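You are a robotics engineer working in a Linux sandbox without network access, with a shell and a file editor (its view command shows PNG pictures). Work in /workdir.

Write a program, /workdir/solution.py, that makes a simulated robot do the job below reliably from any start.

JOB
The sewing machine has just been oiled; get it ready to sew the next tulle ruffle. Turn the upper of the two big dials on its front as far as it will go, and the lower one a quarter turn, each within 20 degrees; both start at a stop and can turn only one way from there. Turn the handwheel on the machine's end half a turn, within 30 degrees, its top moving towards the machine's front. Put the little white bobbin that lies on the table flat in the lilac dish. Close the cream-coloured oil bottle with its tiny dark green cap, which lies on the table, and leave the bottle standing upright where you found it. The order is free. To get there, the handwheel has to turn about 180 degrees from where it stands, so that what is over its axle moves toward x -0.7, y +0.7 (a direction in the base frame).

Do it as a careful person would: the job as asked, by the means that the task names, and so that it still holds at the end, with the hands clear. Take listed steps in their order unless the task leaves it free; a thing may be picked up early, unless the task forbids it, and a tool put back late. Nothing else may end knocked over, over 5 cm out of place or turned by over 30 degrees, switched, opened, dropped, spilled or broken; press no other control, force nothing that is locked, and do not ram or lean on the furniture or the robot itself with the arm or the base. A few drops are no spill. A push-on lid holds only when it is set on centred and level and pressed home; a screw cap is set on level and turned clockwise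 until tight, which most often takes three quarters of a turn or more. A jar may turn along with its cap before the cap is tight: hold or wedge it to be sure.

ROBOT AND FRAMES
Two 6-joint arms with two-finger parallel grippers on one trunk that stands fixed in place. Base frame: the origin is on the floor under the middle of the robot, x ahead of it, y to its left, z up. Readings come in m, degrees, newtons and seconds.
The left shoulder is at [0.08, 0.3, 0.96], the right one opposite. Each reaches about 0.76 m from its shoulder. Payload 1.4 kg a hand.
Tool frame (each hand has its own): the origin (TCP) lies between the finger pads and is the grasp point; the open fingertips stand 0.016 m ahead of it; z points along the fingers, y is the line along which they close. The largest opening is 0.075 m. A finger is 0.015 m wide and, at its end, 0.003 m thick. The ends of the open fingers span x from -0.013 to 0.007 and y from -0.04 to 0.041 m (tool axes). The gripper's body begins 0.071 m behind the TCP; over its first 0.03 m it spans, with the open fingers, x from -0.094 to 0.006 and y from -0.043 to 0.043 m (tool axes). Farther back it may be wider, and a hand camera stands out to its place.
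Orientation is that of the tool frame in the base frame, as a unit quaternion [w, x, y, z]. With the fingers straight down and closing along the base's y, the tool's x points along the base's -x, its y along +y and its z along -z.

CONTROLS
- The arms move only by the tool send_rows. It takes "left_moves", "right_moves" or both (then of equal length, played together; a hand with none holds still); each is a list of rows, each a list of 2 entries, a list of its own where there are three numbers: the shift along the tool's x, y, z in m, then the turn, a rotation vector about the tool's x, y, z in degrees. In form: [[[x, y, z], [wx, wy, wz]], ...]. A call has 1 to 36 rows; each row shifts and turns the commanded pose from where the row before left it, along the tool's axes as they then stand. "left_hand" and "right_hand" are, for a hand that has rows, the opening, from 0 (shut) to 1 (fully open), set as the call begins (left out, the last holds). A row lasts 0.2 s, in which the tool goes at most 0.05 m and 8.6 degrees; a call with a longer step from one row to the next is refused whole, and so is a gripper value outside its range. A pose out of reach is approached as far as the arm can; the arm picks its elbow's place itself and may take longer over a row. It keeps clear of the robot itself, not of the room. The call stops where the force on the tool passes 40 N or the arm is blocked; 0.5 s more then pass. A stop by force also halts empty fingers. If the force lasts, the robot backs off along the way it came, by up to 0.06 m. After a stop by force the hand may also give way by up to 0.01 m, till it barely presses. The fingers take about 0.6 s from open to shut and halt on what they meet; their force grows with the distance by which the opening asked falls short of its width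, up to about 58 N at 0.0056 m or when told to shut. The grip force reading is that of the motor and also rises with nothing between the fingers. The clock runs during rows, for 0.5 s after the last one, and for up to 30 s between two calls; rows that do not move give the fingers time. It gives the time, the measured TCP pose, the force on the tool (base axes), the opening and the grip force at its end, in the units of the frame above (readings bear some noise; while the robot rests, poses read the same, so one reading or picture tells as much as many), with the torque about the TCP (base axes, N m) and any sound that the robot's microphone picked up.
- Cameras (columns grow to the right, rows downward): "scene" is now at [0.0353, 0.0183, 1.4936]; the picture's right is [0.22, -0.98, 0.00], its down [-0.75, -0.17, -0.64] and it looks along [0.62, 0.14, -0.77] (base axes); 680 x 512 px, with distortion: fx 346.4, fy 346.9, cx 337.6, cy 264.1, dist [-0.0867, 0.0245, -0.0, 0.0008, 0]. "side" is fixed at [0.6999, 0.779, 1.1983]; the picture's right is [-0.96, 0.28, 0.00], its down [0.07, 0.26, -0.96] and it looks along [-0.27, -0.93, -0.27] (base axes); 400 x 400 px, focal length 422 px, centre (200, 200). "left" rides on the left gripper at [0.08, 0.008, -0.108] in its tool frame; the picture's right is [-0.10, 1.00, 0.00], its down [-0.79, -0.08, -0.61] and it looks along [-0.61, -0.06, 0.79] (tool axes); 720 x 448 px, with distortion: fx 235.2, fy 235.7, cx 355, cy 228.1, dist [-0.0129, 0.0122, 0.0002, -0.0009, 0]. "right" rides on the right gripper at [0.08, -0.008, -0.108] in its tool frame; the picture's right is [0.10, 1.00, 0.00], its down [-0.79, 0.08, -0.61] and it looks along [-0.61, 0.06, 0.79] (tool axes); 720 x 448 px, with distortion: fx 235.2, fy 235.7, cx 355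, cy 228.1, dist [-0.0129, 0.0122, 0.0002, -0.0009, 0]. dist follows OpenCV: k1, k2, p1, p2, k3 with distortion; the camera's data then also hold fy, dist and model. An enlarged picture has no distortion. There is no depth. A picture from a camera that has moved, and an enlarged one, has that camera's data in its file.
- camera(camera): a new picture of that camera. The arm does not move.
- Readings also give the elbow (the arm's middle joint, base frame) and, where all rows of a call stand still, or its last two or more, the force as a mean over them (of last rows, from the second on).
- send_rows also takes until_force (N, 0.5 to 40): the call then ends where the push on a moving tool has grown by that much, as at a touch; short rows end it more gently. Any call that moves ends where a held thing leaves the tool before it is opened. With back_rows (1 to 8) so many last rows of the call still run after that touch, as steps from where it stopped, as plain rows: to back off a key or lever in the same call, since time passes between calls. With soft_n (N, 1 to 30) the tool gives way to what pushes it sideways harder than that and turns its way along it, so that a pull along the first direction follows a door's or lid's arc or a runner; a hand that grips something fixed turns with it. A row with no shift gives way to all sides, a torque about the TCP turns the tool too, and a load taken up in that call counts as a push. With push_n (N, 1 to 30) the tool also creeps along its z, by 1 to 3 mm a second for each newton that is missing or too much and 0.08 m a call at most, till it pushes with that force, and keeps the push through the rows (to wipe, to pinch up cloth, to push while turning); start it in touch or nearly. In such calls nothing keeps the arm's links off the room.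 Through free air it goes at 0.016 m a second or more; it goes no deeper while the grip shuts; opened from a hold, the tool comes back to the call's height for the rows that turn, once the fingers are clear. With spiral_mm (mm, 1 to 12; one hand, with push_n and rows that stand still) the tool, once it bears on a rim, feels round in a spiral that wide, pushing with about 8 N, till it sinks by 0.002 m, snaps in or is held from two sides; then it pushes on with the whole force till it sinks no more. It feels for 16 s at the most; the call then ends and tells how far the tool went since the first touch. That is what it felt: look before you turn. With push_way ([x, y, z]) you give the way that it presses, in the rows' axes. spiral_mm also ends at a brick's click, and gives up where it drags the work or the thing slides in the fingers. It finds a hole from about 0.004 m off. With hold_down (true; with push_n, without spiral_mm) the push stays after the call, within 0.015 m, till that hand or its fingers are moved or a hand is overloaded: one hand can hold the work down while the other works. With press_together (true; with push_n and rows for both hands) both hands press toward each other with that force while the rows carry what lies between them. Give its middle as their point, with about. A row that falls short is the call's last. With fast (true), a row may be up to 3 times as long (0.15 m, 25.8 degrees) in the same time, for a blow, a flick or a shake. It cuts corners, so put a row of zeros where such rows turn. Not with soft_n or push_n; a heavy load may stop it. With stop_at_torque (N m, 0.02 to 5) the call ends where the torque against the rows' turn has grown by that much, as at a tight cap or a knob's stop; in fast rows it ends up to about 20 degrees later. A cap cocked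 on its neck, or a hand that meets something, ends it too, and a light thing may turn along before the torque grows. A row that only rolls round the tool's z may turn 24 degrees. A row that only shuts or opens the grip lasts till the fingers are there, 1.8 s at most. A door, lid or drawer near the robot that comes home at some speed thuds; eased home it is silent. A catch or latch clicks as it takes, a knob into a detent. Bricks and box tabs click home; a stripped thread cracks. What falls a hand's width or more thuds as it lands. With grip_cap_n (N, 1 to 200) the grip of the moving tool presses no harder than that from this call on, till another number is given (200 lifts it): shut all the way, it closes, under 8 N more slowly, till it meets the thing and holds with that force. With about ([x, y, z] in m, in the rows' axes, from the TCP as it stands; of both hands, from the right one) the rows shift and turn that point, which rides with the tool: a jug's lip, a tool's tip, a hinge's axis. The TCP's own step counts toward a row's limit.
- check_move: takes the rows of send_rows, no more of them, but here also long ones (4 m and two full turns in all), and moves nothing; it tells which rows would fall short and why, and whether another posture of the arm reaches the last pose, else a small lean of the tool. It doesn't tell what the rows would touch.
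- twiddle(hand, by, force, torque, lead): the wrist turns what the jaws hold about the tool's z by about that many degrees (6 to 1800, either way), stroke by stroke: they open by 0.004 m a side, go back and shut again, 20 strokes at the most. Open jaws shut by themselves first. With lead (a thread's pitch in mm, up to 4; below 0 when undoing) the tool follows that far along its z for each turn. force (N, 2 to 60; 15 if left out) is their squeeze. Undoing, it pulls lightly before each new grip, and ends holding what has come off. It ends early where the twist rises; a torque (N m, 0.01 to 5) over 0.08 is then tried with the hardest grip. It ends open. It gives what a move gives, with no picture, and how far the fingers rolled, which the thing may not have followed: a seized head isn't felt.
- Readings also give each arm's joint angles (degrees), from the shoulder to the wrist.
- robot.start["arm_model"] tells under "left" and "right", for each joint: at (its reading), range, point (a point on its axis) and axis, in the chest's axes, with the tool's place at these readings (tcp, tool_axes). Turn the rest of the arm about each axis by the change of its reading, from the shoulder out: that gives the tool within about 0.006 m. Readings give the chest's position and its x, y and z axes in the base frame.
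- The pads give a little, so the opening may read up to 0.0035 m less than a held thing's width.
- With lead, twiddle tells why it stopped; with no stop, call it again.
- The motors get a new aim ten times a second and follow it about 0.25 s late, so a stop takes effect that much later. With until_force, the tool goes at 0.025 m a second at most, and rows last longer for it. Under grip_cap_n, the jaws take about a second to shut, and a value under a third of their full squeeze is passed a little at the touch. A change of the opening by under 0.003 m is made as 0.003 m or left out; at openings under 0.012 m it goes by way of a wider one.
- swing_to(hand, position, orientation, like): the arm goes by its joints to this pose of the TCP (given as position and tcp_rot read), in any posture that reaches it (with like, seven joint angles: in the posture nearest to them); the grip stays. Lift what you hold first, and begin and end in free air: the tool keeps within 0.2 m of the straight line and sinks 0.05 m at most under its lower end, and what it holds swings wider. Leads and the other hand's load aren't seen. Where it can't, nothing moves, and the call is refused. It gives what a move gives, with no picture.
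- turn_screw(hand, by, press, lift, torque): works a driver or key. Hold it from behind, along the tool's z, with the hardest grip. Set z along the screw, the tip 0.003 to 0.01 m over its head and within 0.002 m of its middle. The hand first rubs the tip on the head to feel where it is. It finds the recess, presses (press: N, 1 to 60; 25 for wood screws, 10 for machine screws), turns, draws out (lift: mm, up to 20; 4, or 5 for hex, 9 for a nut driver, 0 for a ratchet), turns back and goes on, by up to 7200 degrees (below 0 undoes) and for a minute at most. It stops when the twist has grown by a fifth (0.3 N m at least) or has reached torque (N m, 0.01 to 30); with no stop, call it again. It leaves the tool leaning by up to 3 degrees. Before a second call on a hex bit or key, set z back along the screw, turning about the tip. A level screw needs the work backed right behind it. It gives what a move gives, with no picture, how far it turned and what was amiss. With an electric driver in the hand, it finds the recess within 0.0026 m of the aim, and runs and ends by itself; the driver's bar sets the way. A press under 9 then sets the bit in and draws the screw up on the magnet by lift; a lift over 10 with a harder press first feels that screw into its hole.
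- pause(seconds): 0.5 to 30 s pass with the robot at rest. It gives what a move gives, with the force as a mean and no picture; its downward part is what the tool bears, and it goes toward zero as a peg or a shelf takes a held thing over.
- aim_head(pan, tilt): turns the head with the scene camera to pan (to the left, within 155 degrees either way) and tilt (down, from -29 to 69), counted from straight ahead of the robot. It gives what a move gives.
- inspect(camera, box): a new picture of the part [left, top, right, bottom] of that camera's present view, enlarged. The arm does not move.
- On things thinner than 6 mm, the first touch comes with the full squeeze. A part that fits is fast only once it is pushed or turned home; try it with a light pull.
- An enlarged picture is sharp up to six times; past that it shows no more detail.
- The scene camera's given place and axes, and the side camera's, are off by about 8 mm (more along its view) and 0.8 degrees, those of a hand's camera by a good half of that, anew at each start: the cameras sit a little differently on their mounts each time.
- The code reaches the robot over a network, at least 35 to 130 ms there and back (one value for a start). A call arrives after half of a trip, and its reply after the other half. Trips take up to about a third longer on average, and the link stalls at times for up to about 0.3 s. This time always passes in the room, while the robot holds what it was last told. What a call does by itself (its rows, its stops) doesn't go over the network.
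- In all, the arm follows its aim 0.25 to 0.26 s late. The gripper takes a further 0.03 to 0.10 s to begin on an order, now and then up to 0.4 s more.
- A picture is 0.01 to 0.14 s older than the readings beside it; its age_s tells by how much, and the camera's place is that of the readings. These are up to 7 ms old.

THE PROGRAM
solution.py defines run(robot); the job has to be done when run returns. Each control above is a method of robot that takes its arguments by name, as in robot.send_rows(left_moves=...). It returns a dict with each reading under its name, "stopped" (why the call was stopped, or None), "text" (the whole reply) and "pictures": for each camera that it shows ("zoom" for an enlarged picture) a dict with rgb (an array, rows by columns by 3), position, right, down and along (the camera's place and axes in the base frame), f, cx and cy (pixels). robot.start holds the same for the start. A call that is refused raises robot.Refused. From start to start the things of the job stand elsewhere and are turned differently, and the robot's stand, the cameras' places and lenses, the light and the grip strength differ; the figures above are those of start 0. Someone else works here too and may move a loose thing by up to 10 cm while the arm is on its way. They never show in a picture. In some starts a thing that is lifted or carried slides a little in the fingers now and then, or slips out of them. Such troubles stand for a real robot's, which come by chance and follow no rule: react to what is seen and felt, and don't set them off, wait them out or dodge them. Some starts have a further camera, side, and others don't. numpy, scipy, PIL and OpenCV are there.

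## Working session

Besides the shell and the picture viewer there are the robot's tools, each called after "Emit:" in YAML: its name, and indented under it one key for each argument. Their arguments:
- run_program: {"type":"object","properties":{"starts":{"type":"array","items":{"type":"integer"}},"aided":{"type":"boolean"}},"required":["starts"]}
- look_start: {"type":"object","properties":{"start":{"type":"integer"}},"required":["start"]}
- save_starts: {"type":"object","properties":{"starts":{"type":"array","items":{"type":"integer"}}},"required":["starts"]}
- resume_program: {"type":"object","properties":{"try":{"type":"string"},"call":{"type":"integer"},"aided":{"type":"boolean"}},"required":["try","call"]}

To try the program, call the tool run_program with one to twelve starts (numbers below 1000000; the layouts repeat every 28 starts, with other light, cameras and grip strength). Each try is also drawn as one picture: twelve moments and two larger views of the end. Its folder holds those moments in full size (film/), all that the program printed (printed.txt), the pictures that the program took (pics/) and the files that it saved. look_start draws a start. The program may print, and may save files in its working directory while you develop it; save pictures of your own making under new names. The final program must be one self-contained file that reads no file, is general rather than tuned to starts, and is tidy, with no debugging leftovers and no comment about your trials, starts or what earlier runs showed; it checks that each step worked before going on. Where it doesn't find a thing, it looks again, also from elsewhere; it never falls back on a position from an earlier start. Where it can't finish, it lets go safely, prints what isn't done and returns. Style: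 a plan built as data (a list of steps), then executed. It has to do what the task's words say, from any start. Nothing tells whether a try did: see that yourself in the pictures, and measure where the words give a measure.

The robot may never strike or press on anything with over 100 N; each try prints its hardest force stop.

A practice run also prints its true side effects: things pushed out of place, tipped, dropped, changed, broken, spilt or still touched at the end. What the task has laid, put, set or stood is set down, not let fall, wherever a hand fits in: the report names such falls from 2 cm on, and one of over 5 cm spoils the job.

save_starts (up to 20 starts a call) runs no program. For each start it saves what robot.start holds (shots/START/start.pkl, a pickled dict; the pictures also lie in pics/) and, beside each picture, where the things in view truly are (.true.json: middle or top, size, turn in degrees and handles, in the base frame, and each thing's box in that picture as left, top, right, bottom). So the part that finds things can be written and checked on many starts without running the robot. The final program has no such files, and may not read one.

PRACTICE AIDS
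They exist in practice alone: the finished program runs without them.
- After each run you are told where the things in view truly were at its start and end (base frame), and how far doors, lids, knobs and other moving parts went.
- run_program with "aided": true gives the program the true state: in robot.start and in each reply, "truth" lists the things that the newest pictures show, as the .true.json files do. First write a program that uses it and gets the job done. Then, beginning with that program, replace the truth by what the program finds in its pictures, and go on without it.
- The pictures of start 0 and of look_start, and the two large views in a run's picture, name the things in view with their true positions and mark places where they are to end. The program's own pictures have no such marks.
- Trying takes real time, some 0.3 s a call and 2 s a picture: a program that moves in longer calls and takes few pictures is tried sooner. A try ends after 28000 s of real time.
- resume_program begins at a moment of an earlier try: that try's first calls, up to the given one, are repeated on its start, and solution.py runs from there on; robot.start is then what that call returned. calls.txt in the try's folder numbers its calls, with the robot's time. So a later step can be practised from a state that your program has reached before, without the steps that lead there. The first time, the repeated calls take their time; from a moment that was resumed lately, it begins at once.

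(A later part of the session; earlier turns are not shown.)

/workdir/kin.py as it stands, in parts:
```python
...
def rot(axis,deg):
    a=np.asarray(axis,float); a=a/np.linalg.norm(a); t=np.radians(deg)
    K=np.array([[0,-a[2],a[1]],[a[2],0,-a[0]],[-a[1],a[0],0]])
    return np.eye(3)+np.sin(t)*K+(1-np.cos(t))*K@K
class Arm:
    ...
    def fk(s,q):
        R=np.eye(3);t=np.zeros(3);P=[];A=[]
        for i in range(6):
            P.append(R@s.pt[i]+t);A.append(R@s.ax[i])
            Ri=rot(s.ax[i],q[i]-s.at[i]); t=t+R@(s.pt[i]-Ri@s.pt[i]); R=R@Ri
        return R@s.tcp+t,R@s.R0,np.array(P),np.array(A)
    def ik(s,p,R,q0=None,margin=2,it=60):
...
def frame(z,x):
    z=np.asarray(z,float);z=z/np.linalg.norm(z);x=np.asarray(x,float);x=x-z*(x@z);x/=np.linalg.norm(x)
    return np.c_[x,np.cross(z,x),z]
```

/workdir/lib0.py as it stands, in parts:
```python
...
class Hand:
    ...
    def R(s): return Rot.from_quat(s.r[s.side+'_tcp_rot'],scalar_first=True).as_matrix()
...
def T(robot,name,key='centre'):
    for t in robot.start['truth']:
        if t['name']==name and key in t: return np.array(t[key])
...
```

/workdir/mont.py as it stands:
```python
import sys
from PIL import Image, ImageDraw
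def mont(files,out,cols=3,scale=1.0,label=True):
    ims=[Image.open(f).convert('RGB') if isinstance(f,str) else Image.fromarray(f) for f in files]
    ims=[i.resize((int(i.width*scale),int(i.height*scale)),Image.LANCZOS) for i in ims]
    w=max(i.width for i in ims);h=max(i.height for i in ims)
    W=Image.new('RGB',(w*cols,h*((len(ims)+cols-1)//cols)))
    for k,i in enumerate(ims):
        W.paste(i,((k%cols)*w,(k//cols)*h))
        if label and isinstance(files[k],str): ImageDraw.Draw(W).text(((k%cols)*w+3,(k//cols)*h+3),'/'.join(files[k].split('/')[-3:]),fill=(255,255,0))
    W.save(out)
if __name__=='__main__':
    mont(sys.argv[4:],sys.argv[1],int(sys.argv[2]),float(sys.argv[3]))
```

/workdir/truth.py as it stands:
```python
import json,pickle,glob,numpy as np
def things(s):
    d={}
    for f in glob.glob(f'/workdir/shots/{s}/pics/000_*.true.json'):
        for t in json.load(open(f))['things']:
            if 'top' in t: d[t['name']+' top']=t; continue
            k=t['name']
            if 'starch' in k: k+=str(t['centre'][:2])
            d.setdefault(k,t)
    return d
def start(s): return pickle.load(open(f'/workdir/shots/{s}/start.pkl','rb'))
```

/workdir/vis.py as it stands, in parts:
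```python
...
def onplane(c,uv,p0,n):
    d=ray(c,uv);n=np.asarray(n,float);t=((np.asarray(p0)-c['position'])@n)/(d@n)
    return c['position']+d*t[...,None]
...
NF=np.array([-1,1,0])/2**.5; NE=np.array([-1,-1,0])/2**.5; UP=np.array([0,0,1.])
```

View /tmp/m.png

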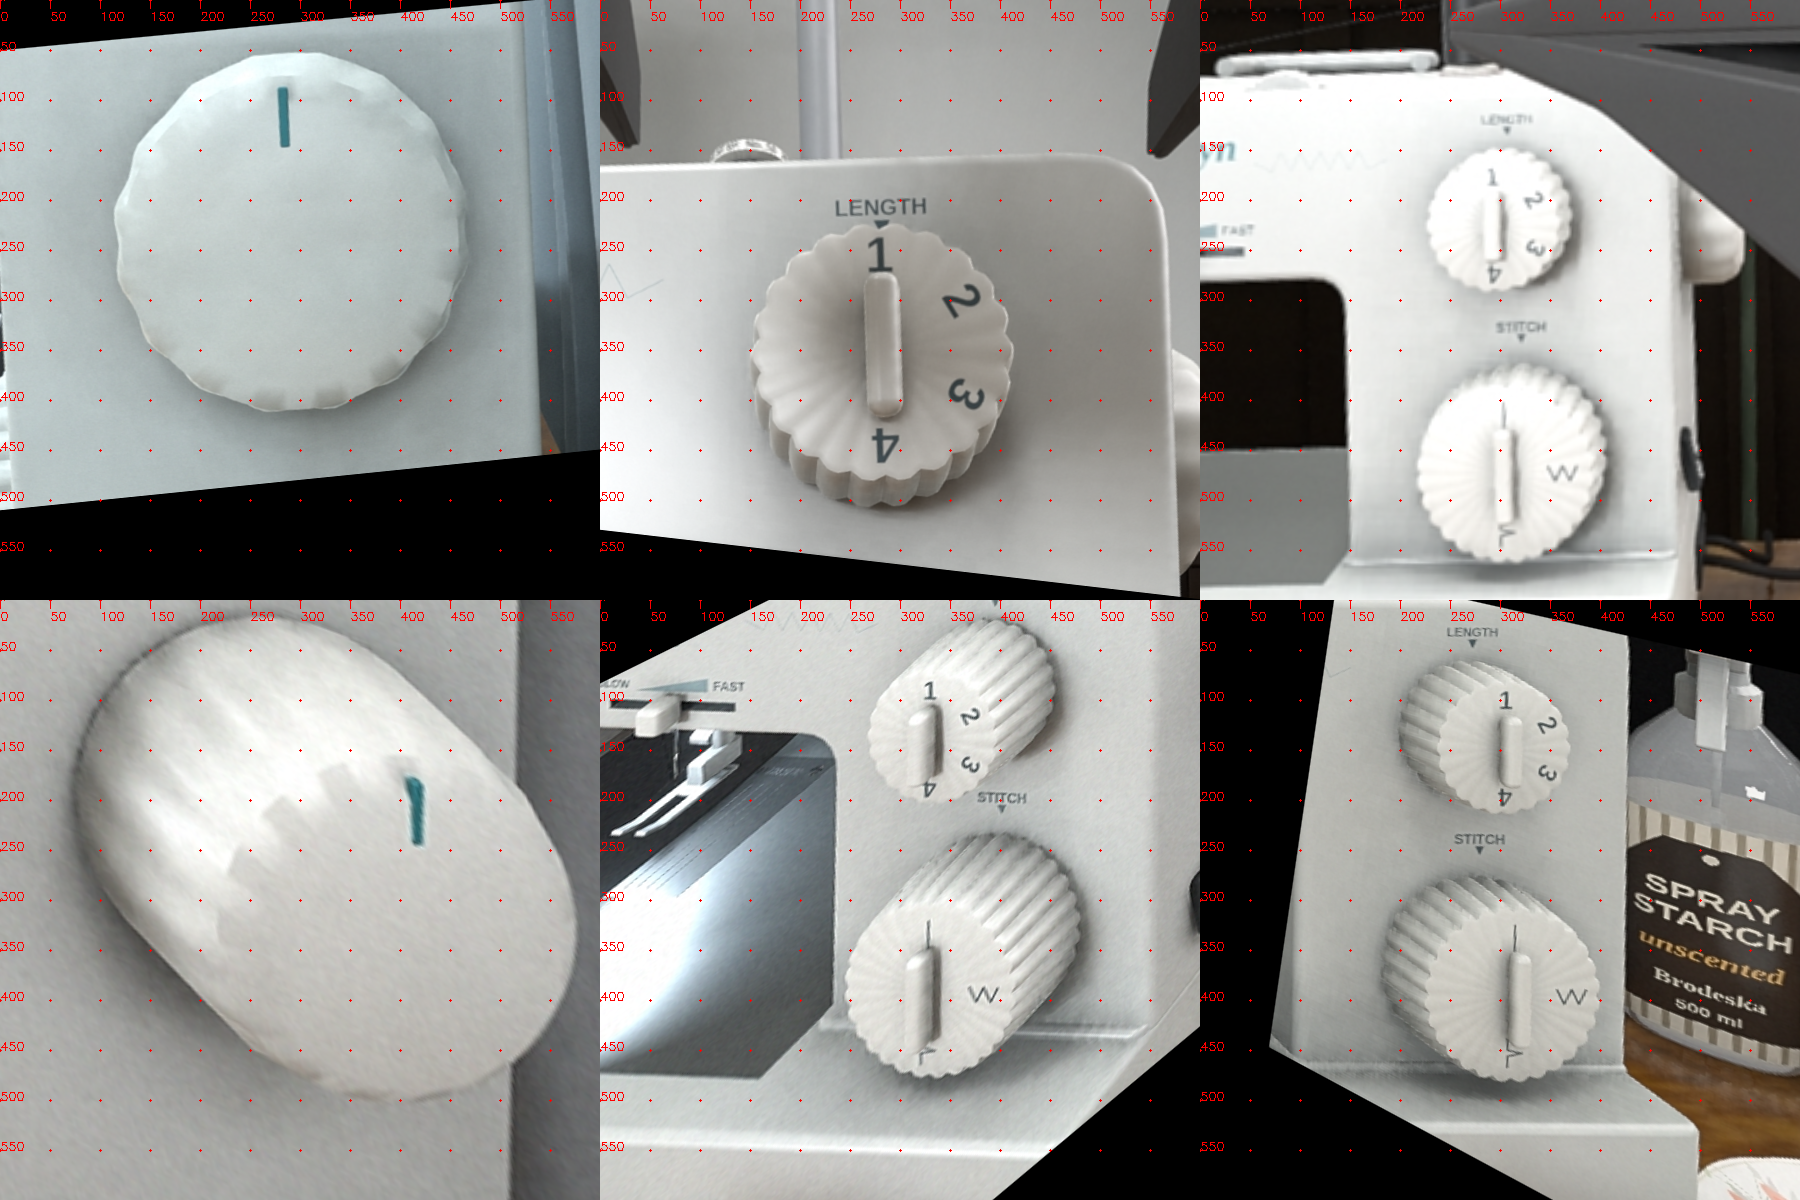

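View /tmp/m2.png

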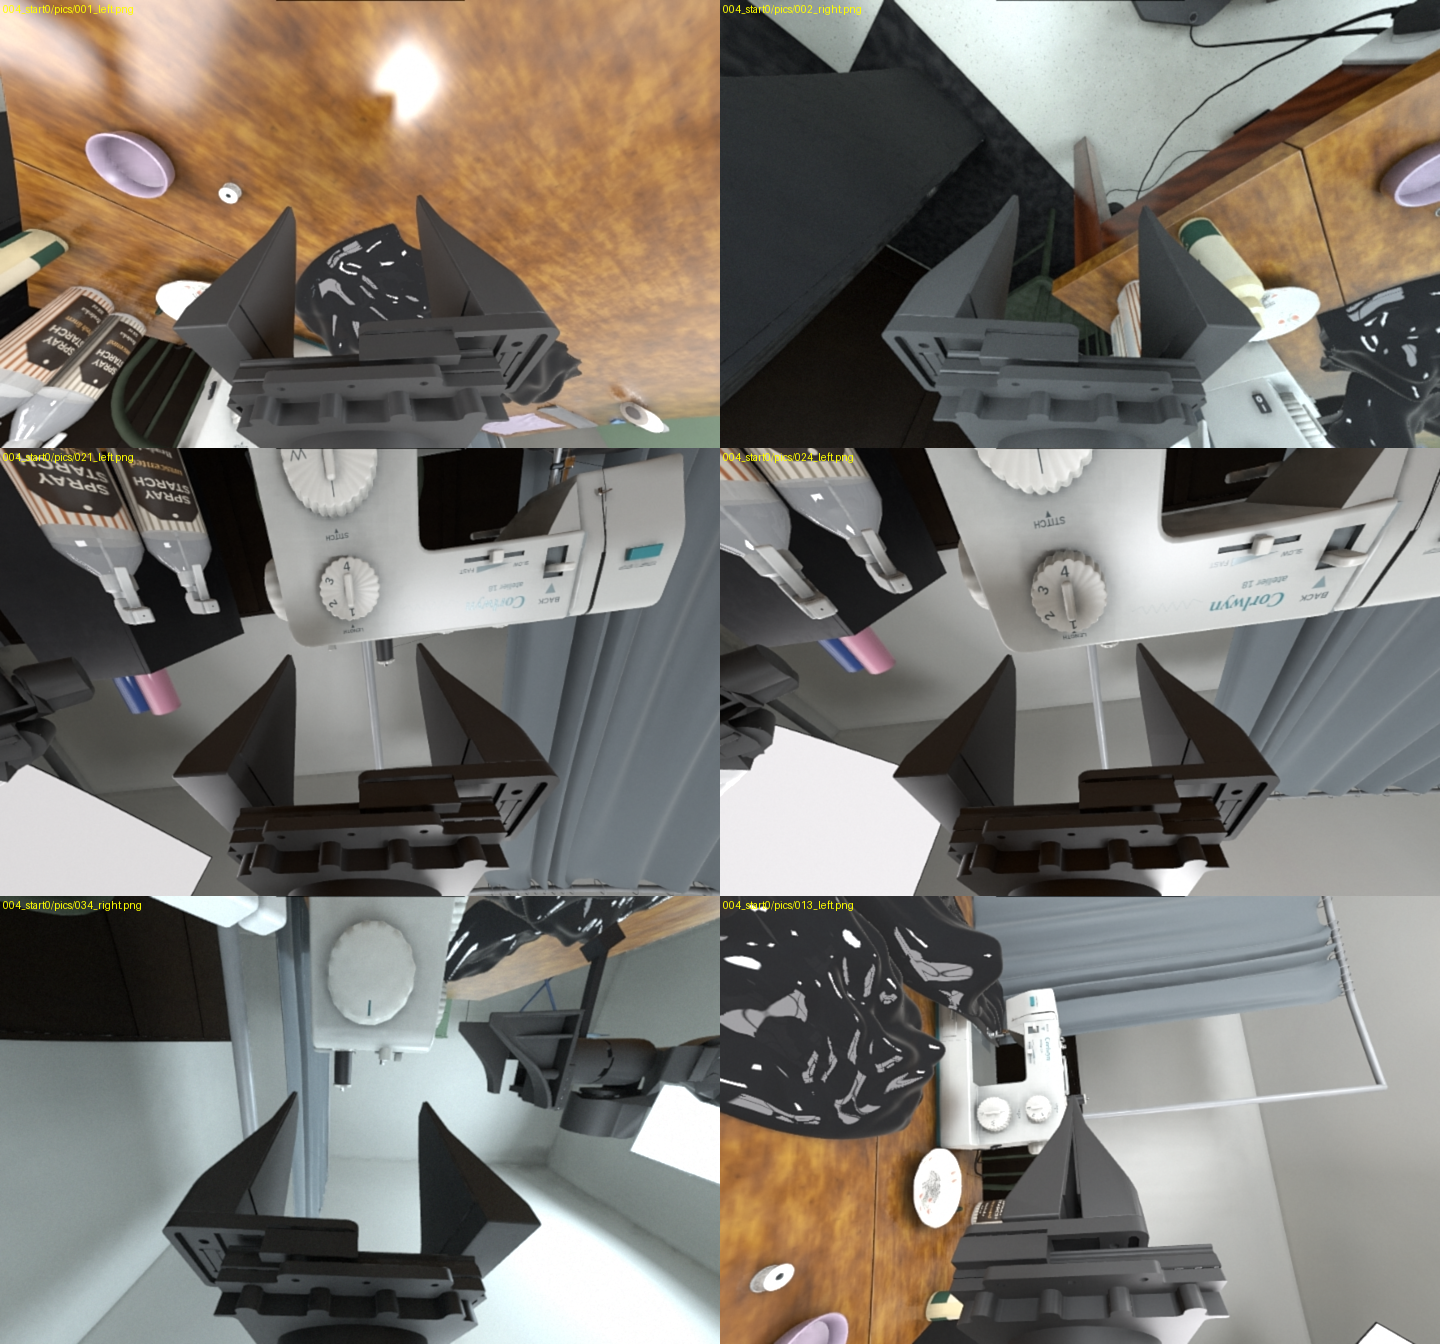

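```bash
cd /workdir; python3 -c "
from truth import *
from vis import *
np.set_printoptions(precision=3,suppress=True,linewidth=200)
for s in range(28):
    d=things(s); o=np.array(d['handwheel']['pivot'])*[1,1,0]
    f=lambda p:np.array([(np.array(p)-o)@NE,(np.array(p)-o)@NF]).round(3)
    print(s,[ (f(t['centre']),t['yaw']) for k,t in sorted(d.items()) if t['name'] in('starch spray bottle','flowered saucer','oil bottle cap')],'oil',f(d['machine oil bottle']['centre']),'bob',f(d['wound bobbin']['centre']),'dish',f(d['lilac dish']['centre']),d['gathered tulle ruffle']['top_z'],f(d['gathered tulle ruffle']['centre']))
d=things(0); o=np.array(d['handwheel']['pivot'])*[1,1,0]
for k in ['stitch length dial','stitch pattern dial','power switch']: print(k,f(d[k]['pivot']),f(d[k]['centre']))
print([f(c) for c in d['gathered tulle ruffle']['corners']])
from scipy.spatial.transform import Rotation as Rot
for side,pts in [('left',[(290,206),(419,195),(174,327),(558,327),(228,325),(455,315),(235,360),(505,365)]),('right',[(297,195),(426,206),(163,330),(542,327)])]:
  st=start(0);c=st['pictures'][side];R=Rot.from_quat(st[side+'_tcp_rot'],scalar_first=True).as_matrix();p=np.array(st[side+'_position'])
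  for uv in pts: print(side,uv,(R.T@(onplane(c,uv,p+R[:,0]*0.006,R[:,0])-p)*1000).round(1))
"
python3 mont.py /tmp/m.png 2 2.2 runs/004_start0/pics/0{05,09,18,30}_zoom.png
```

```text
0 [(array([0.078, 0.12 ]), -135.0), (array([0.14 , 0.021]), -135.0), (array([ 0.228, -0.013]), 173.0), (array([ 0.168, -0.069]), 177.0)] oil [0.297 0.107] bob [0.132 0.346] dish [0.22  0.322] 0.853 [-0.17   0.309]
1 [(array([0.078, 0.12 ]), -135.0), (array([0.14 , 0.023]), -135.0), (array([ 0.228, -0.013]), 173.0), (array([ 0.168, -0.069]), 177.0)] oil [0.212 0.115] bob [0.112 0.355] dish [0.222 0.31 ] 0.853 [-0.17   0.309]
2 [(array([0.078, 0.12 ]), -135.0), (array([0.14 , 0.021]), -135.0), (array([ 0.228, -0.013]), 173.0), (array([ 0.168, -0.069]), 177.0)] oil [0.293 0.243] bob [0.288 0.337] dish [0.115 0.337] 0.853 [-0.17   0.309]
3 [(array([0.078, 0.12 ]), -135.0), (array([0.14 , 0.021]), -135.0), (array([ 0.228, -0.013]), 173.0), (array([ 0.168, -0.069]), 177.0)] oil [0.292 0.251] bob [0.314 0.332] dish [0.184 0.389] 0.853 [-0.17   0.309]
4 [(array([0.078, 0.12 ]), -135.0), (array([0.14 , 0.021]), -135.0), (array([ 0.228, -0.013]), 173.0), (array([ 0.168, -0.069]), 177.0)] oil [0.24  0.218] bob [0.218 0.385] dish [0.132 0.31 ] 0.853 [-0.17   0.309]
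5 [(array([0.078, 0.12 ]), -135.0), (array([0.139, 0.022]), -135.0), (array([ 0.228, -0.013]), 173.0), (array([ 0.168, -0.069]), 177.0)] oil [0.284 0.107] bob [0.246 0.25 ] dish [0.23  0.385] 0.853 [-0.17   0.309]
6 [(array([0.078, 0.12 ]), -135.0), (array([0.14 , 0.021]), -135.0), (array([ 0.228, -0.013]), 173.0), (array([ 0.168, -0.069]), 177.0)] oil [0.269 0.115] bob [0.234 0.353] dish [0.152 0.336] 0.853 [-0.17   0.309]
7 [(array([0.077, 0.121]), -135.0), (array([0.14 , 0.023]), -135.0), (array([ 0.228, -0.013]), 173.0), (array([ 0.168, -0.069]), 177.0)] oil [0.236 0.14 ] bob [0.154 0.393] dish [0.238 0.332] 0.853 [-0.17   0.309]
8 [(array([0.078, 0.12 ]), -135.0), (array([0.139, 0.022]), -135.0), (array([ 0.228, -0.013]), 173.0), (array([ 0.168, -0.069]), 177.0)] oil [0.228 0.22 ] bob [0.297 0.259] dish [0.099 0.38 ] 0.853 [-0.17   0.309]
9 [(array([0.078, 0.12 ]), -135.0), (array([0.139, 0.022]), -135.0), (array([ 0.228, -0.013]), 173.0), (array([ 0.168, -0.069]), 177.0)] oil [0.211 0.243] bob [0.263 0.369] dish [0.118 0.31 ] 0.853 [-0.17   0.309]
10 [(array([0.078, 0.12 ]), -135.0), (array([0.139, 0.022]), -135.0), (array([ 0.228, -0.013]), 173.0), (array([ 0.168, -0.069]), 177.0)] oil [0.192 0.167] bob [0.231 0.276] dish [0.085 0.279] 0.853 [-0.17   0.309]
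11 [(array([0.078, 0.12 ]), -135.0), (array([0.139, 0.022]), -135.0), (array([ 0.228, -0.013]), 173.0), (array([ 0.168, -0.069]), 177.0)] oil [0.22  0.103] bob [0.256 0.379] dish [0.083 0.372] 0.853 [-0.17   0.309]
12 [(array([0.077, 0.121]), -135.0), (array([0.14 , 0.023]), -135.0), (array([ 0.228, -0.013]), 173.0), (array([ 0.168, -0.069]), 177.0)] oil [0.3   0.147] bob [0.092 0.307] dish [0.171 0.334] 0.853 [-0.17   0.309]
13 [(array([0.078, 0.12 ]), -135.0), (array([0.139, 0.022]), -135.0), (array([ 0.228, -0.013]), 173.0), (array([ 0.168, -0.069]), 177.0)] oil [0.188 0.102] bob [0.095 0.339] dish [0.243 0.336] 0.853 [-0.17   0.309]
14 [(array([0.078, 0.12 ]), -135.0), (array([0.14 , 0.023]), -135.0), (array([ 0.228, -0.013]), 173.0)] oil [0.232 0.117] bob [0.286 0.314] dish [0.112 0.386] 0.853 [-0.17   0.309]
15 [(array([0.077, 0.121]), -135.0), (array([0.14 , 0.023]), -135.0), (array([ 0.228, -0.013]), 173.0), (array([ 0.168, -0.069]), 177.0)] oil [0.232 0.164] bob [0.234 0.258] dish [0.221 0.359] 0.853 [-0.17   0.309]
16 [(array([0.078, 0.12 ]), -135.0), (array([0.14 , 0.021]), -135.0), (array([ 0.228, -0.013]), 173.0), (array([ 0.168, -0.069]), 177.0)] oil [0.262 0.238] bob [0.153 0.25 ] dish [0.105 0.34 ] 0.853 [-0.17   0.309]
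17 [(array([0.078, 0.12 ]), -135.0), (array([0.139, 0.022]), -135.0), (array([ 0.228, -0.013]), 173.0), (array([ 0.168, -0.069]), 177.0)] oil [0.309 0.153] bob [0.272 0.377] dish [0.196 0.306] 0.853 [-0.17   0.309]
18 [(array([0.078, 0.12 ]), -135.0), (array([0.139, 0.022]), -135.0), (array([ 0.228, -0.013]), 173.0), (array([ 0.168, -0.069]), 177.0)] oil [0.281 0.182] bob [0.146 0.312] dish [0.136 0.408] 0.853 [-0.17   0.309]
19 [(array([0.078, 0.12 ]), -135.0), (array([0.14 , 0.021]), -135.0), (array([ 0.228, -0.013]), 173.0), (array([ 0.168, -0.069]), 177.0)] oil [0.28 0.27] bob [0.199 0.284] dish [0.144 0.389] 0.853 [-0.17   0.309]
20 [(array([0.078, 0.12 ]), -135.0), (array([0.14 , 0.021]), -135.0), (array([ 0.228, -0.013]), 173.0), (array([ 0.168, -0.069]), 177.0)] oil [0.265 0.268] bob [0.207 0.36 ] dish [0.167 0.277] 0.853 [-0.17   0.309]
21 [(array([0.077, 0.121]), -135.0), (array([0.14 , 0.023]), -135.0), (array([ 0.228, -0.013]), 173.0), (array([ 0.168, -0.069]), 177.0)] oil [0.221 0.17 ] bob [0.274 0.339] dish [0.121 0.257] 0.853 [-0.17   0.309]
22 [(array([0.078, 0.12 ]), -135.0), (array([0.139, 0.022]), -135.0), (array([ 0.228, -0.013]), 173.0), (array([ 0.168, -0.069]), 177.0)] oil [0.22  0.117] bob [0.296 0.308] dish [0.115 0.304] 0.853 [-0.17   0.309]
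23 [(array([0.078, 0.12 ]), -135.0), (array([0.14 , 0.021]), -135.0), (array([ 0.228, -0.013]), 173.0), (array([ 0.168, -0.069]), 177.0)] oil [0.298 0.259] bob [0.195 0.317] dish [0.105 0.351] 0.853 [-0.17   0.309]
24 [(array([0.078, 0.12 ]), -135.0), (array([0.14 , 0.021]), -135.0), (array([ 0.228, -0.013]), 173.0), (array([ 0.168, -0.069]), 177.0)] oil [0.251 0.243] bob [0.286 0.353] dish [0.153 0.366] 0.853 [-0.17   0.309]
25 [(array([0.078, 0.12 ]), -135.0), (array([0.14 , 0.021]), -135.0), (array([ 0.228, -0.013]), 173.0), (array([ 0.168, -0.069]), 177.0)] oil [0.223 0.26 ] bob [0.233 0.38 ] dish [0.11  0.392] 0.853 [-0.17   0.309]
26 [(array([0.078, 0.12 ]), -135.0), (array([0.139, 0.022]), -135.0), (array([ 0.227, -0.013]), 173.0), (array([ 0.168, -0.069]), 177.0)] oil [0.284 0.129] bob [0.29  0.257] dish [0.179 0.359] 0.853 [-0.17   0.309]
27 [(array([ 0.227, -0.013]), 173.0), (array([ 0.168, -0.069]), 177.0)] oil [0.288 0.093] bob [0.228 0.369] dish [0.126 0.383] 0.853 [-0.17   0.309]
stitch length dial [-0.069  0.067] [-0.069  0.078]
stitch pattern dial [-0.066  0.067] [-0.066  0.078]
power switch [0.001 0.044] [0.004 0.043]
[array([-0.269,  0.159]), array([-0.373,  0.424]), array([-0.045,  0.433]), array([-0.028,  0.193])]
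left (290, 206) [  6. -39.  15.]
left (419, 195) [ 6.  40.  15.1]
left (174, 327) [  6.  -64.7 -62.8]
left (558, 327) [  6.   64.1 -70. ]
left (228, 325) [  6.  -44.2 -63.3]
left (455, 315) [  6.   35.  -64.2]
left (235, 360) [  6.  -36.5 -75.4]
left (505, 365) [  6.   43.4 -80.1]
right (297, 195) [  6.  -35.8  13.3]
right (426, 206) [ 6.  42.3 13.5]
right (163, 330) [  6.  -58.9 -71.5]
right (542, 327) [  6.   66.2 -63.5]
```

View /tmp/m.png

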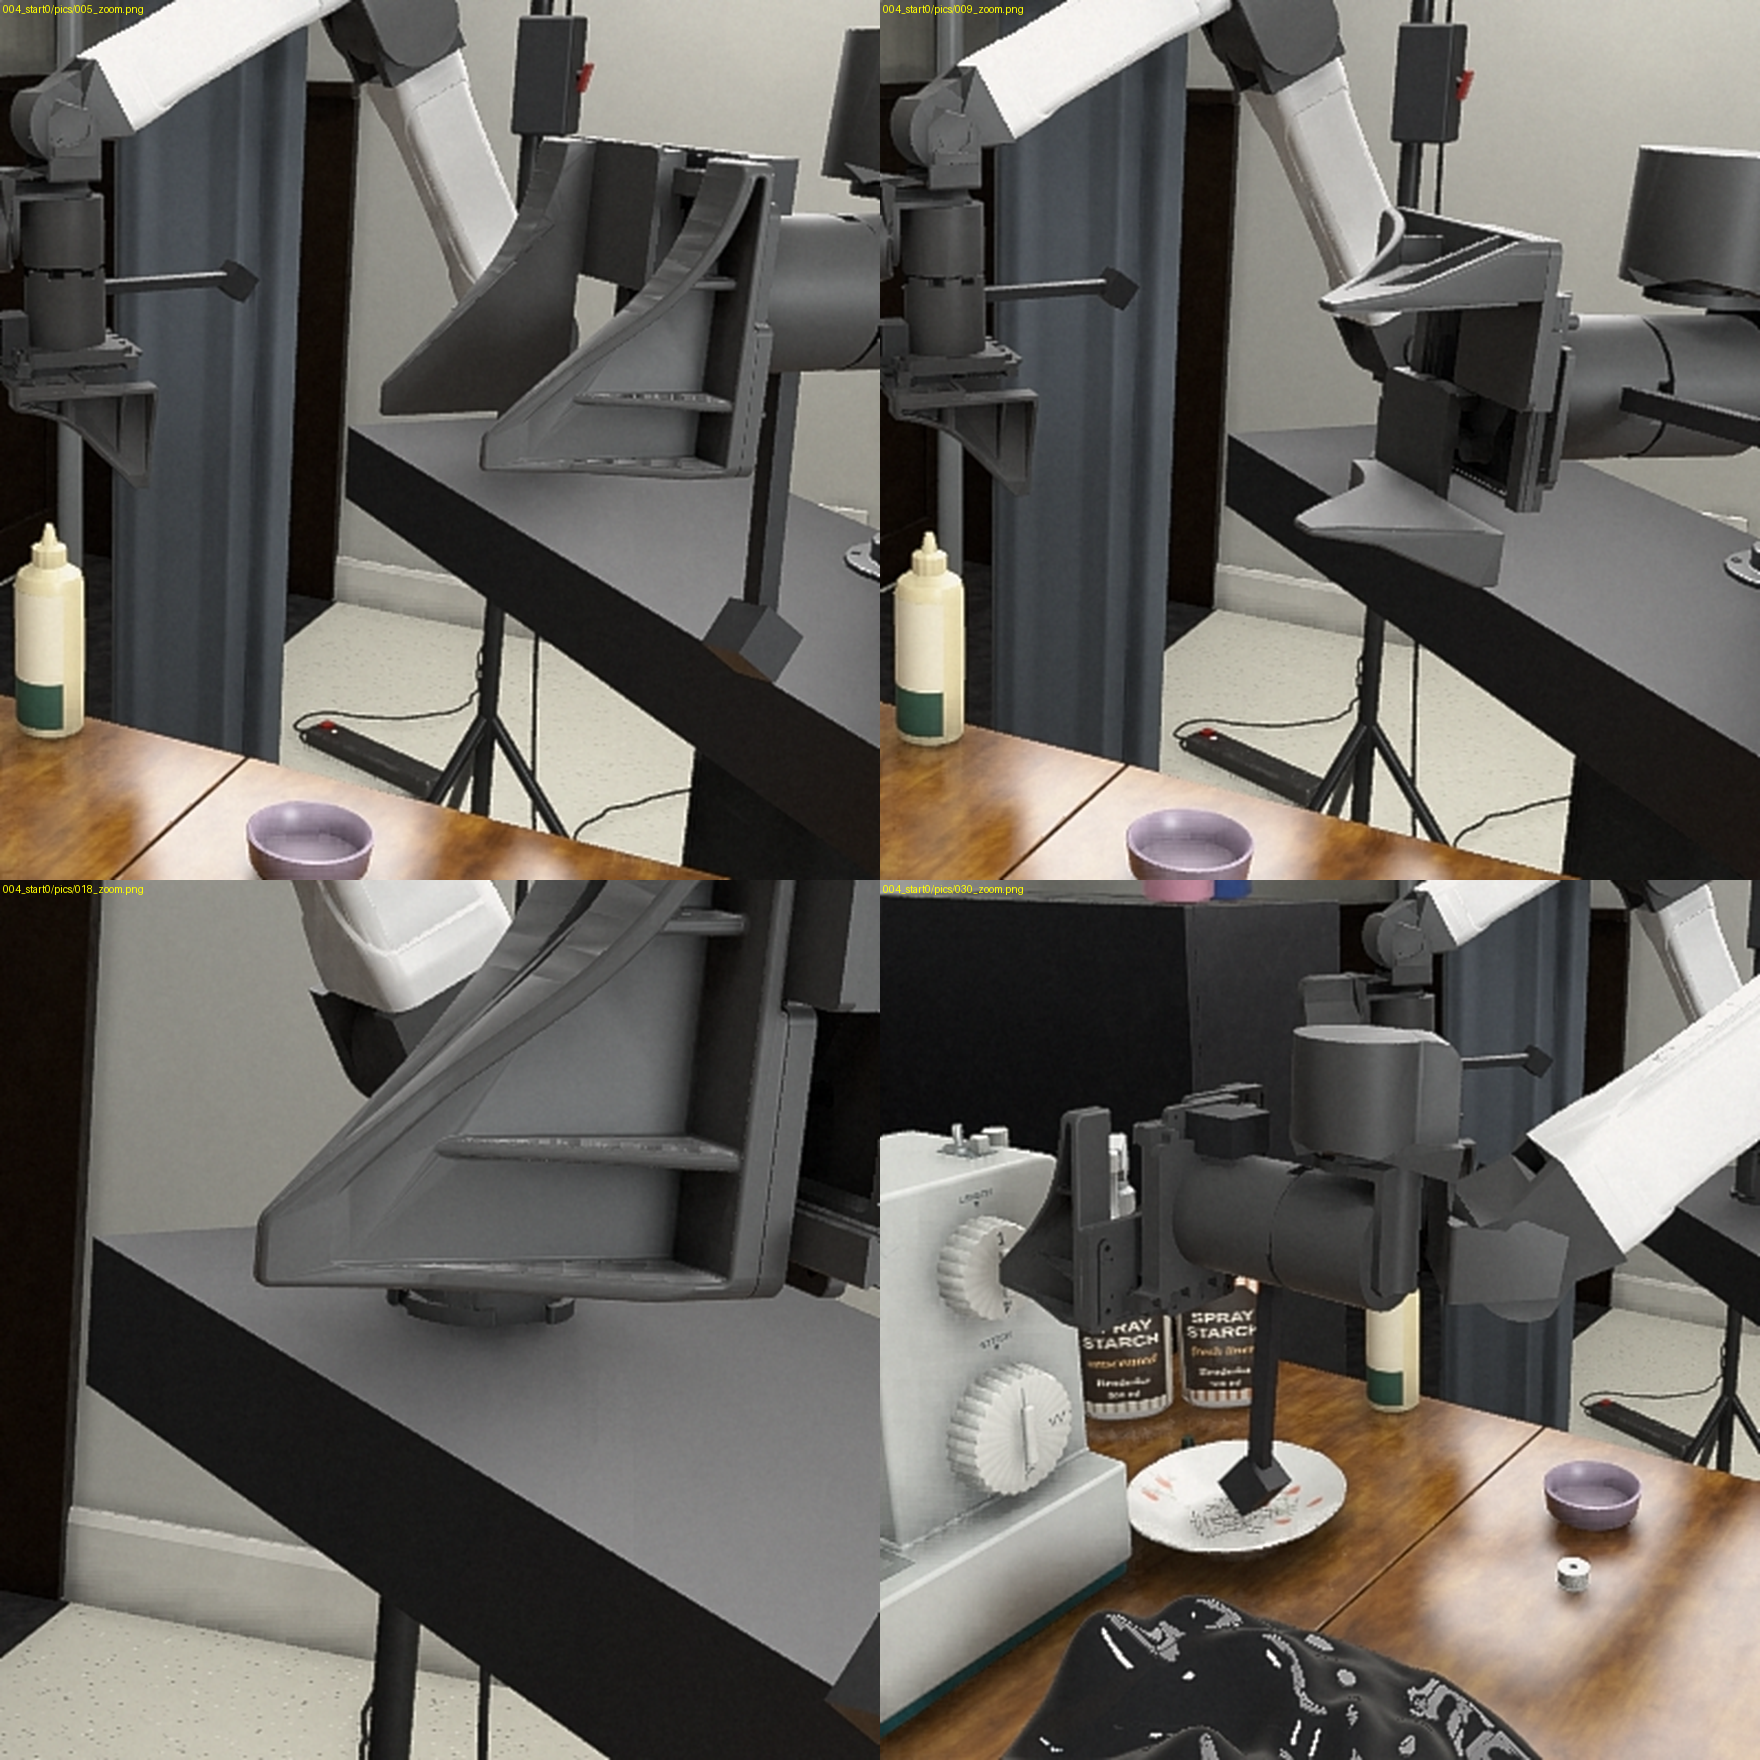

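```bash
cd /workdir; cat > coll.py <<'E'
from kin import *; from truth import *
NF=np.array([-1,1,0])/2**.5; NE=np.array([-1,-1,0])/2**.5; UP=np.array([0,0,1.])
def hand_balls(w):
    B=[]
    for s in (-1,1):
        for x,z,t in [(0.002,0.012,.004),(0.002,0,.004),(-0.008,0,.004),(0.001,-0.015,.006),(-0.02,-0.015,.006),(0,-0.035,.009),(-0.02,-0.035,.009),(-0.04,-0.035,.009),(-0.005,-0.058,.013),(-0.03,-0.058,.013),(-0.055,-0.058,.013),(-0.085,-0.062,.01)]:
            B.append((x,s*(w/2+t),z,t))
        for x in (-0.01,-0.044,-0.078): B.append((x,s*0.028,-0.085,.018))
    for z in (-0.11,-0.14,-0.17): B.append((-0.044,0,z,.033))
    B+= [(0.01,0,-0.125,.01),(0.035,0,-0.122,.01),(0.06,0,-0.12,.01),(0.088,0,-0.118,.022)]
    return np.array(B)
def balls(arm,q,w):
    p,R,P,A=arm.fk(q);H=hand_balls(w)
    C=p+H[:,:3]@R.T;r=H[:,3]
    j5=P[4]+A[4]*(1 if A[4]@(P[4]-P[5])>0 else -1)*0.025
    ex=[j5,P[3]]+[P[3]+(P[2]-P[3])*k for k in(.25,.5,.75,1)]
    return np.r_[C,ex],np.r_[r,[.04,.045,.045,.045,.045,.05]]
def box(P,lo,hi):
    d=np.maximum(np.array(lo)-P,P-np.array(hi));return np.linalg.norm(np.maximum(d,0),axis=1)+np.minimum(d.max(1),0)
def cyl(P,c,r,z0,z1):
    d=np.c_[np.hypot(P[:,0]-c[0],P[:,1]-c[1])-r,np.maximum(z0-P[:,2],P[:,2]-z1)];return np.linalg.norm(np.maximum(d,0),axis=1)+np.minimum(d.max(1),0)
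def world(s):
    d=things(s);o=np.array(d['handwheel']['pivot'])*[1,1,0];oil=d['machine oil bottle']['centre']
    W=lambda e,f,z:o+e*NE+f*NF+z*UP
    def dist(P):
        M=np.c_[(P-o)@NE,(P-o)@NF,P[:,2]];D={}
        D['table']=P[:,2]-.75
        D['body']=box(M,[-.38,-.06,.75],[0,.067,1.022])
        D['bed']=box(M,[-.38,-.07,.75],[0.003,.09,.828])
        D['spool']=cyl(M,(-.105,-.027),.018,1,1.1)
        D['winder']=box(M,[-.06,-.01,1],[-.01,.045,1.04])
        Q=M[:,[0,2,1]]
        D['upper']=cyl(Q,(-.069,.971),.028,.06,.091);D['lower']=cyl(Q,(-.066,.873),.036,.06,.091)
        D['wheel']=cyl(M[:,[1,2,0]],(0,.964),.036,0,.029)
        for i,c in enumerate([W(.228,-.013,0),W(.168,-.069,0)]):
            D['spray%d'%i]=np.minimum(box(P,c+[-.04,-.028,.75],c+[.04,.028,.92]),box(P,c+[-.018,-.035,.9],c+[.018,.047,.981]))
        D['saucer']=cyl(M,(.078,.12),.074,.75,.778)
        D['oil']=np.minimum(cyl(P,oil,.022,.75,.862),cyl(P,oil,.011,.75,.887))
        D['ruffle']=np.minimum(box(M,[-.37,.16,.75],[-.03,.43,.785]),cyl(M,(-.19,.3),.09,.75,.853))
        D['plate']=box(P,[-.2,-.45,0.8],[.125,.45,.87])
        return D
    return W,dist,d
def clear(arm,q,w,dist,skip=(),tips=()):
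    C,r=balls(arm,q,w);D=dist(C);best=(9,'')
    H=hand_balls(w);istip=np.r_[(H[:,2]>-0.04),np.zeros(6,bool)]
    for k,v in D.items():
        if k in skip: continue
        v=v-r
        if k in tips: v=v[~istip]
        if v.min()<best[0]: best=(v.min(),k)
    return best
E
cat > t2.py <<'E'
from coll import *
np.set_printoptions(precision=3,suppress=True,linewidth=200)
st=start(0); L=Arm(st,'left'); Rr=Arm(st,'right')
for s in [0,1,26]:
    W,dist,d=world(s); print('start',s)
    for nm,arm,c,a in [('upper',L,W(-.069,.087,.971),NF),('lower',L,W(-.066,.087,.873),NF),('wheel',Rr,W(.022,0,.964),NE),('wheel',L,W(.022,0,.964),NE)]:
        for tilt in (0,15,25,35) if nm!='wheel' else (15,25,35,45):
            out=[]
            for roll in range(-105,106,15):
                R=rot(a,roll)@frame(-a*np.cos(np.radians(tilt))-UP*np.sin(np.radians(tilt)),-UP)
                q,e=arm.ik(c,R,[0,50,80,-30,70,0],margin=4)
                cl,k=clear(arm,q,.075,dist,tips=(nm,'body','bed'))
                out.append('%d:%s'%(roll,'%.0f%s'%(cl*1000,k[:2]+k[-1]) if e<1e-3 else '--'))
            print(' ',nm,'L' if arm is L else 'R',tilt,' '.join(out))
E
python3 t2.py
```

```text
start 0
  upper L 0 -105:13lor -90:16lor -75:17lor -60:23lor -45:31lor -30:31rue -15:35rue 0:39wir 15:32wir 30:28wir 45:-- 60:-- 75:-- 90:-- 105:--
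  upper L 15 -105:10lor -90:15lor -75:17lor -60:21lor -45:29lor -30:39lor -15:44upr 0:-- 15:-- 30:-- 45:-- 60:-- 75:-- 90:-- 105:--
  upper L 25 -105:9lor -90:15lor -75:16lor -60:20lor -45:27lor -30:-- -15:-- 0:-- 15:-- 30:-- 45:-- 60:-- 75:-- 90:-- 105:--
  upper L 35 -105:8lor -90:15lor -75:16lor -60:19lor -45:-- -30:-- -15:-- 0:-- 15:-- 30:-- 45:-- 60:-- 75:-- 90:-- 105:--
  lower L 0 -105:16rue -90:1rue -75:-9rue -60:-6rue -45:1rue -30:-10rue -15:-19rue 0:-22rue 15:-19rue 30:-8rue 45:-- 60:-- 75:-- 90:-- 105:--
  lower L 15 -105:14sar -90:2rue -75:-6rue -60:-4rue -45:3rue -30:11rue -15:13rue 0:12rue 15:-- 30:-- 45:-- 60:-- 75:-- 90:-- 105:--
  lower L 25 -105:12sar -90:11rue -75:8rue -60:7upr -45:2upr -30:3upr -15:-- 0:-- 15:-- 30:-- 45:-- 60:-- 75:-- 90:-- 105:--
  lower L 35 -105:-0bed -90:3bed -75:16bed -60:4upr -45:-7upr -30:-- -15:-- 0:-- 15:-- 30:-- 45:-- 60:-- 75:-- 90:-- 105:--
  wheel R 15 -105:-- -90:-- -75:-- -60:-- -45:-- -30:-- -15:-- 0:-- 15:-- 30:-- 45:-25sp1 60:-31sp1 75:-35sp1 90:-36sp1 105:-25sp1
  wheel R 25 -105:-- -90:-- -75:-- -60:-- -45:-- -30:-- -15:-- 0:-- 15:-- 30:-- 45:-- 60:-11sp1 75:-13sp1 90:-14sp1 105:-13sp1
  wheel R 35 -105:-- -90:-- -75:-- -60:-- -45:-- -30:-- -15:-- 0:-- 15:-- 30:-- 45:-- 60:-- 75:-- 90:-5sp0 105:--
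  wheel R 45 -105:-- -90:-- -75:-- -60:-- -45:-- -30:-- -15:-- 0:-- 15:-- 30:-- 45:-- 60:-- 75:-- 90:-- 105:--
  wheel L 15 -105:-- -90:-- -75:-- -60:-- -45:-- -30:-- -15:-- 0:-- 15:-- 30:-- 45:-- 60:-- 75:-- 90:-- 105:--
  wheel L 25 -105:-- -90:-- -75:-- -60:-- -45:-- -30:-- -15:-- 0:-- 15:-- 30:-- 45:-- 60:-- 75:-- 90:-- 105:--
  wheel L 35 -105:-- -90:-- -75:-- -60:-- -45:-- -30:-- -15:-- 0:-- 15:-- 30:-- 45:-- 60:-- 75:-- 90:-- 105:--
  wheel L 45 -105:-- -90:-- -75:-- -60:-- -45:-- -30:-- -15:-- 0:-- 15:-- 30:-- 45:-- 60:-- 75:-- 90:-2sp0 105:-2sp0
start 1
  upper L 0 -105:13lor -90:16lor -75:17lor -60:23lor -45:31lor -30:31rue -15:35rue 0:39wir 15:32wir 30:28wir 45:26wir 60:24lor 75:18lor 90:16lor 105:13lor
  upper L 15 -105:10lor -90:15lor -75:17lor -60:21lor -45:29lor -30:39lor -15:44upr 0:41wir 15:35wir 30:29wir 45:27wir 60:23lor 75:17lor 90:16lor 105:--
  upper L 25 -105:9lor -90:15lor -75:16lor -60:20lor -45:27lor -30:37lor -15:37boy 0:40wir 15:36wir 30:31wir 45:28wir 60:21lor 75:17lor 90:16lor 105:--
  upper L 35 -105:8lor -90:15lor -75:16lor -60:19lor -45:26lor -30:26boy -15:25boy 0:32boy 15:25boy 30:-- 45:-- 60:-- 75:-- 90:-- 105:--
  lower L 0 -105:16rue -90:1rue -75:-9rue -60:-6rue -45:1rue -30:-10rue -15:-19rue 0:-22rue 15:-19rue 30:-8rue 45:15rue 60:9rue 75:-2rue 90:-13rue 105:-24rue
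  lower L 15 -105:-- -90:2rue -75:-6rue -60:-4rue -45:3rue -30:11rue -15:13rue 0:12rue 15:13rue 30:13upr 45:11upr 60:12upr 75:9rue 90:-21rue 105:--
  lower L 25 -105:-- -90:-- -75:8rue -60:7upr -45:2upr -30:3upr -15:6upr 0:13upr 15:6upr 30:4upr 45:2upr 60:5upr 75:16rue 90:-25rue 105:--
  lower L 35 -105:-- -90:3bed -75:16bed -60:4upr -45:-7upr -30:-12upr -15:-12upr 0:3upr 15:-11upr 30:-12upr 45:-- 60:-- 75:-- 90:-- 105:--
  wheel R 15 -105:-46sp1 -90:-43sp1 -75:-31sp0 -60:-11sp1 -45:-3sp1 -30:2sp1 -15:2sp0 0:2sp0 15:-8sp1 30:-17sp1 45:-25sp1 60:-31sp1 75:-35sp1 90:-36sp1 105:-25sp1
  wheel R 25 -105:-28sp1 -90:-27sp1 -75:-16sp1 -60:-5sp1 -45:-1sp0 -30:-4sp0 -15:-6sp0 0:-4sp0 15:-0sp0 30:-3sp1 45:-7sp1 60:-11sp1 75:-13sp1 90:-14sp1 105:-13sp1
  wheel R 35 -105:-- -90:-- -75:-- -60:-- -45:-- -30:-- -15:-- 0:-- 15:-- 30:-- 45:-5sp0 60:-5sp0 75:-5sp0 90:-4sp0 105:-16oil
  wheel R 45 -105:-- -90:-- -75:-- -60:-- -45:-- -30:-- -15:-- 0:-- 15:-- 30:-- 45:-- 60:-- 75:-- 90:-- 105:--
  wheel L 15 -105:-- -90:-- -75:-- -60:-- -45:-- -30:-- -15:-- 0:2sp0 15:-8sp1 30:-17sp1 45:-25sp1 60:-31sp1 75:-35sp1 90:-36sp1 105:-25sp1
  wheel L 25 -105:-- -90:-- -75:-- -60:-- -45:-- -30:-- -15:-- 0:-4sp0 15:0sp0 30:-3sp1 45:-7sp1 60:-11sp1 75:-13sp1 90:-14sp1 105:-13sp1
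  wheel L 35 -105:-- -90:-- -75:-- -60:-- -45:-- -30:-- -15:-- 0:-- 15:-6sp0 30:-6sp0 45:-5sp0 60:-5sp0 75:-5sp0 90:-4sp0 105:-5sp0
  wheel L 45 -105:-- -90:-- -75:-- -60:-- -45:-- -30:-- -15:-- 0:-- 15:-7sp0 30:-7sp0 45:-6sp0 60:-4sp0 75:-3sp0 90:-2sp0 105:--
start 26
  upper L 0 -105:13lor -90:16lor -75:17lor -60:23lor -45:31lor -30:31rue -15:35rue 0:39wir 15:32wir 30:28wir 45:26wir 60:24lor 75:18lor 90:16lor 105:13lor
  upper L 15 -105:10lor -90:15lor -75:17lor -60:21lor -45:29lor -30:39lor -15:44upr 0:41wir 15:35wir 30:29wir 45:27wir 60:23lor 75:17lor 90:16lor 105:11lor
  upper L 25 -105:9lor -90:15lor -75:16lor -60:20lor -45:27lor -30:37lor -15:37boy 0:40wir 15:36wir 30:31wir 45:28wir 60:21lor 75:17lor 90:16lor 105:--
  upper L 35 -105:-- -90:15lor -75:16lor -60:19lor -45:26lor -30:26boy -15:25boy 0:32boy 15:25boy 30:18boy 45:12boy 60:12boy 75:12boy 90:12boy 105:--
  lower L 0 -105:-- -90:-- -75:-- -60:-6rue -45:1rue -30:-10rue -15:-19rue 0:-22rue 15:-19rue 30:-8rue 45:15rue 60:9rue 75:-2rue 90:-13rue 105:-24rue
  lower L 15 -105:-- -90:-- -75:-6rue -60:-4rue -45:3rue -30:11rue -15:13rue 0:11rue 15:13rue 30:13upr 45:11upr 60:12upr 75:7rue 90:-25rue 105:-40rue
  lower L 25 -105:-- -90:-- -75:8rue -60:7upr -45:2upr -30:3upr -15:6upr 0:13upr 15:6upr 30:4upr 45:2upr 60:5upr 75:16rue 90:-25rue 105:--
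  lower L 35 -105:-- -90:3bed -75:16bed -60:4upr -45:-7upr -30:-12upr -15:-12upr 0:3upr 15:-11upr 30:-12upr 45:-7upr 60:0upr 75:8bed 90:-25rue 105:--
  wheel R 15 -105:-46sp1 -90:-44sp1 -75:-33sp0 -60:-11sp1 -45:-3sp1 -30:2sp1 -15:2sp0 0:2sp0 15:-8sp1 30:-17sp1 45:-25sp1 60:-31sp1 75:-35sp1 90:-36sp1 105:-25sp1
  wheel R 25 -105:-36sp1 -90:-30sp1 -75:-16sp1 -60:-5sp1 -45:-1sp0 -30:-4sp0 -15:-6sp0 0:-4sp0 15:0sp0 30:-3sp1 45:-7sp1 60:-11sp1 75:-13sp1 90:-14sp1 105:-13sp1
  wheel R 35 -105:-- -90:-41sp1 -75:-16sp1 -60:-9sp0 -45:-9sp0 -30:-8sp0 -15:-8sp0 0:-7sp0 15:-7sp0 30:-6sp0 45:-5sp0 60:-5sp0 75:-5sp0 90:-5sp0 105:-5sp0
  wheel R 45 -105:-- -90:-36sp1 -75:-16sp1 -60:-- -45:-- -30:-- -15:-2sp0 0:-5sp0 15:-7sp0 30:-7sp0 45:-6sp0 60:-4sp0 75:-3sp0 90:-2sp0 105:-3sp0
  wheel L 15 -105:-- -90:-- -75:-- -60:-- -45:-- -30:-- -15:-- 0:-- 15:-- 30:-17sp1 45:-25sp1 60:-31sp1 75:-35sp1 90:-36sp1 105:-25sp1
  wheel L 25 -105:-- -90:-- -75:-- -60:-- -45:-- -30:-- -15:-- 0:-- 15:-- 30:-3sp1 45:-7sp1 60:-11sp1 75:-13sp1 90:-14sp1 105:-13sp1
  wheel L 35 -105:-- -90:-- -75:-- -60:-- -45:-- -30:-- -15:-- 0:-- 15:-- 30:-6sp0 45:-5sp0 60:-5sp0 75:-5sp0 90:-4sp0 105:-5sp0
  wheel L 45 -105:-- -90:-- -75:-- -60:-- -45:-- -30:-- -15:-- 0:-- 15:-- 30:-7sp0 45:-6sp0 60:-4sp0 75:-3sp0 90:-2sp0 105:-3sp0
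```

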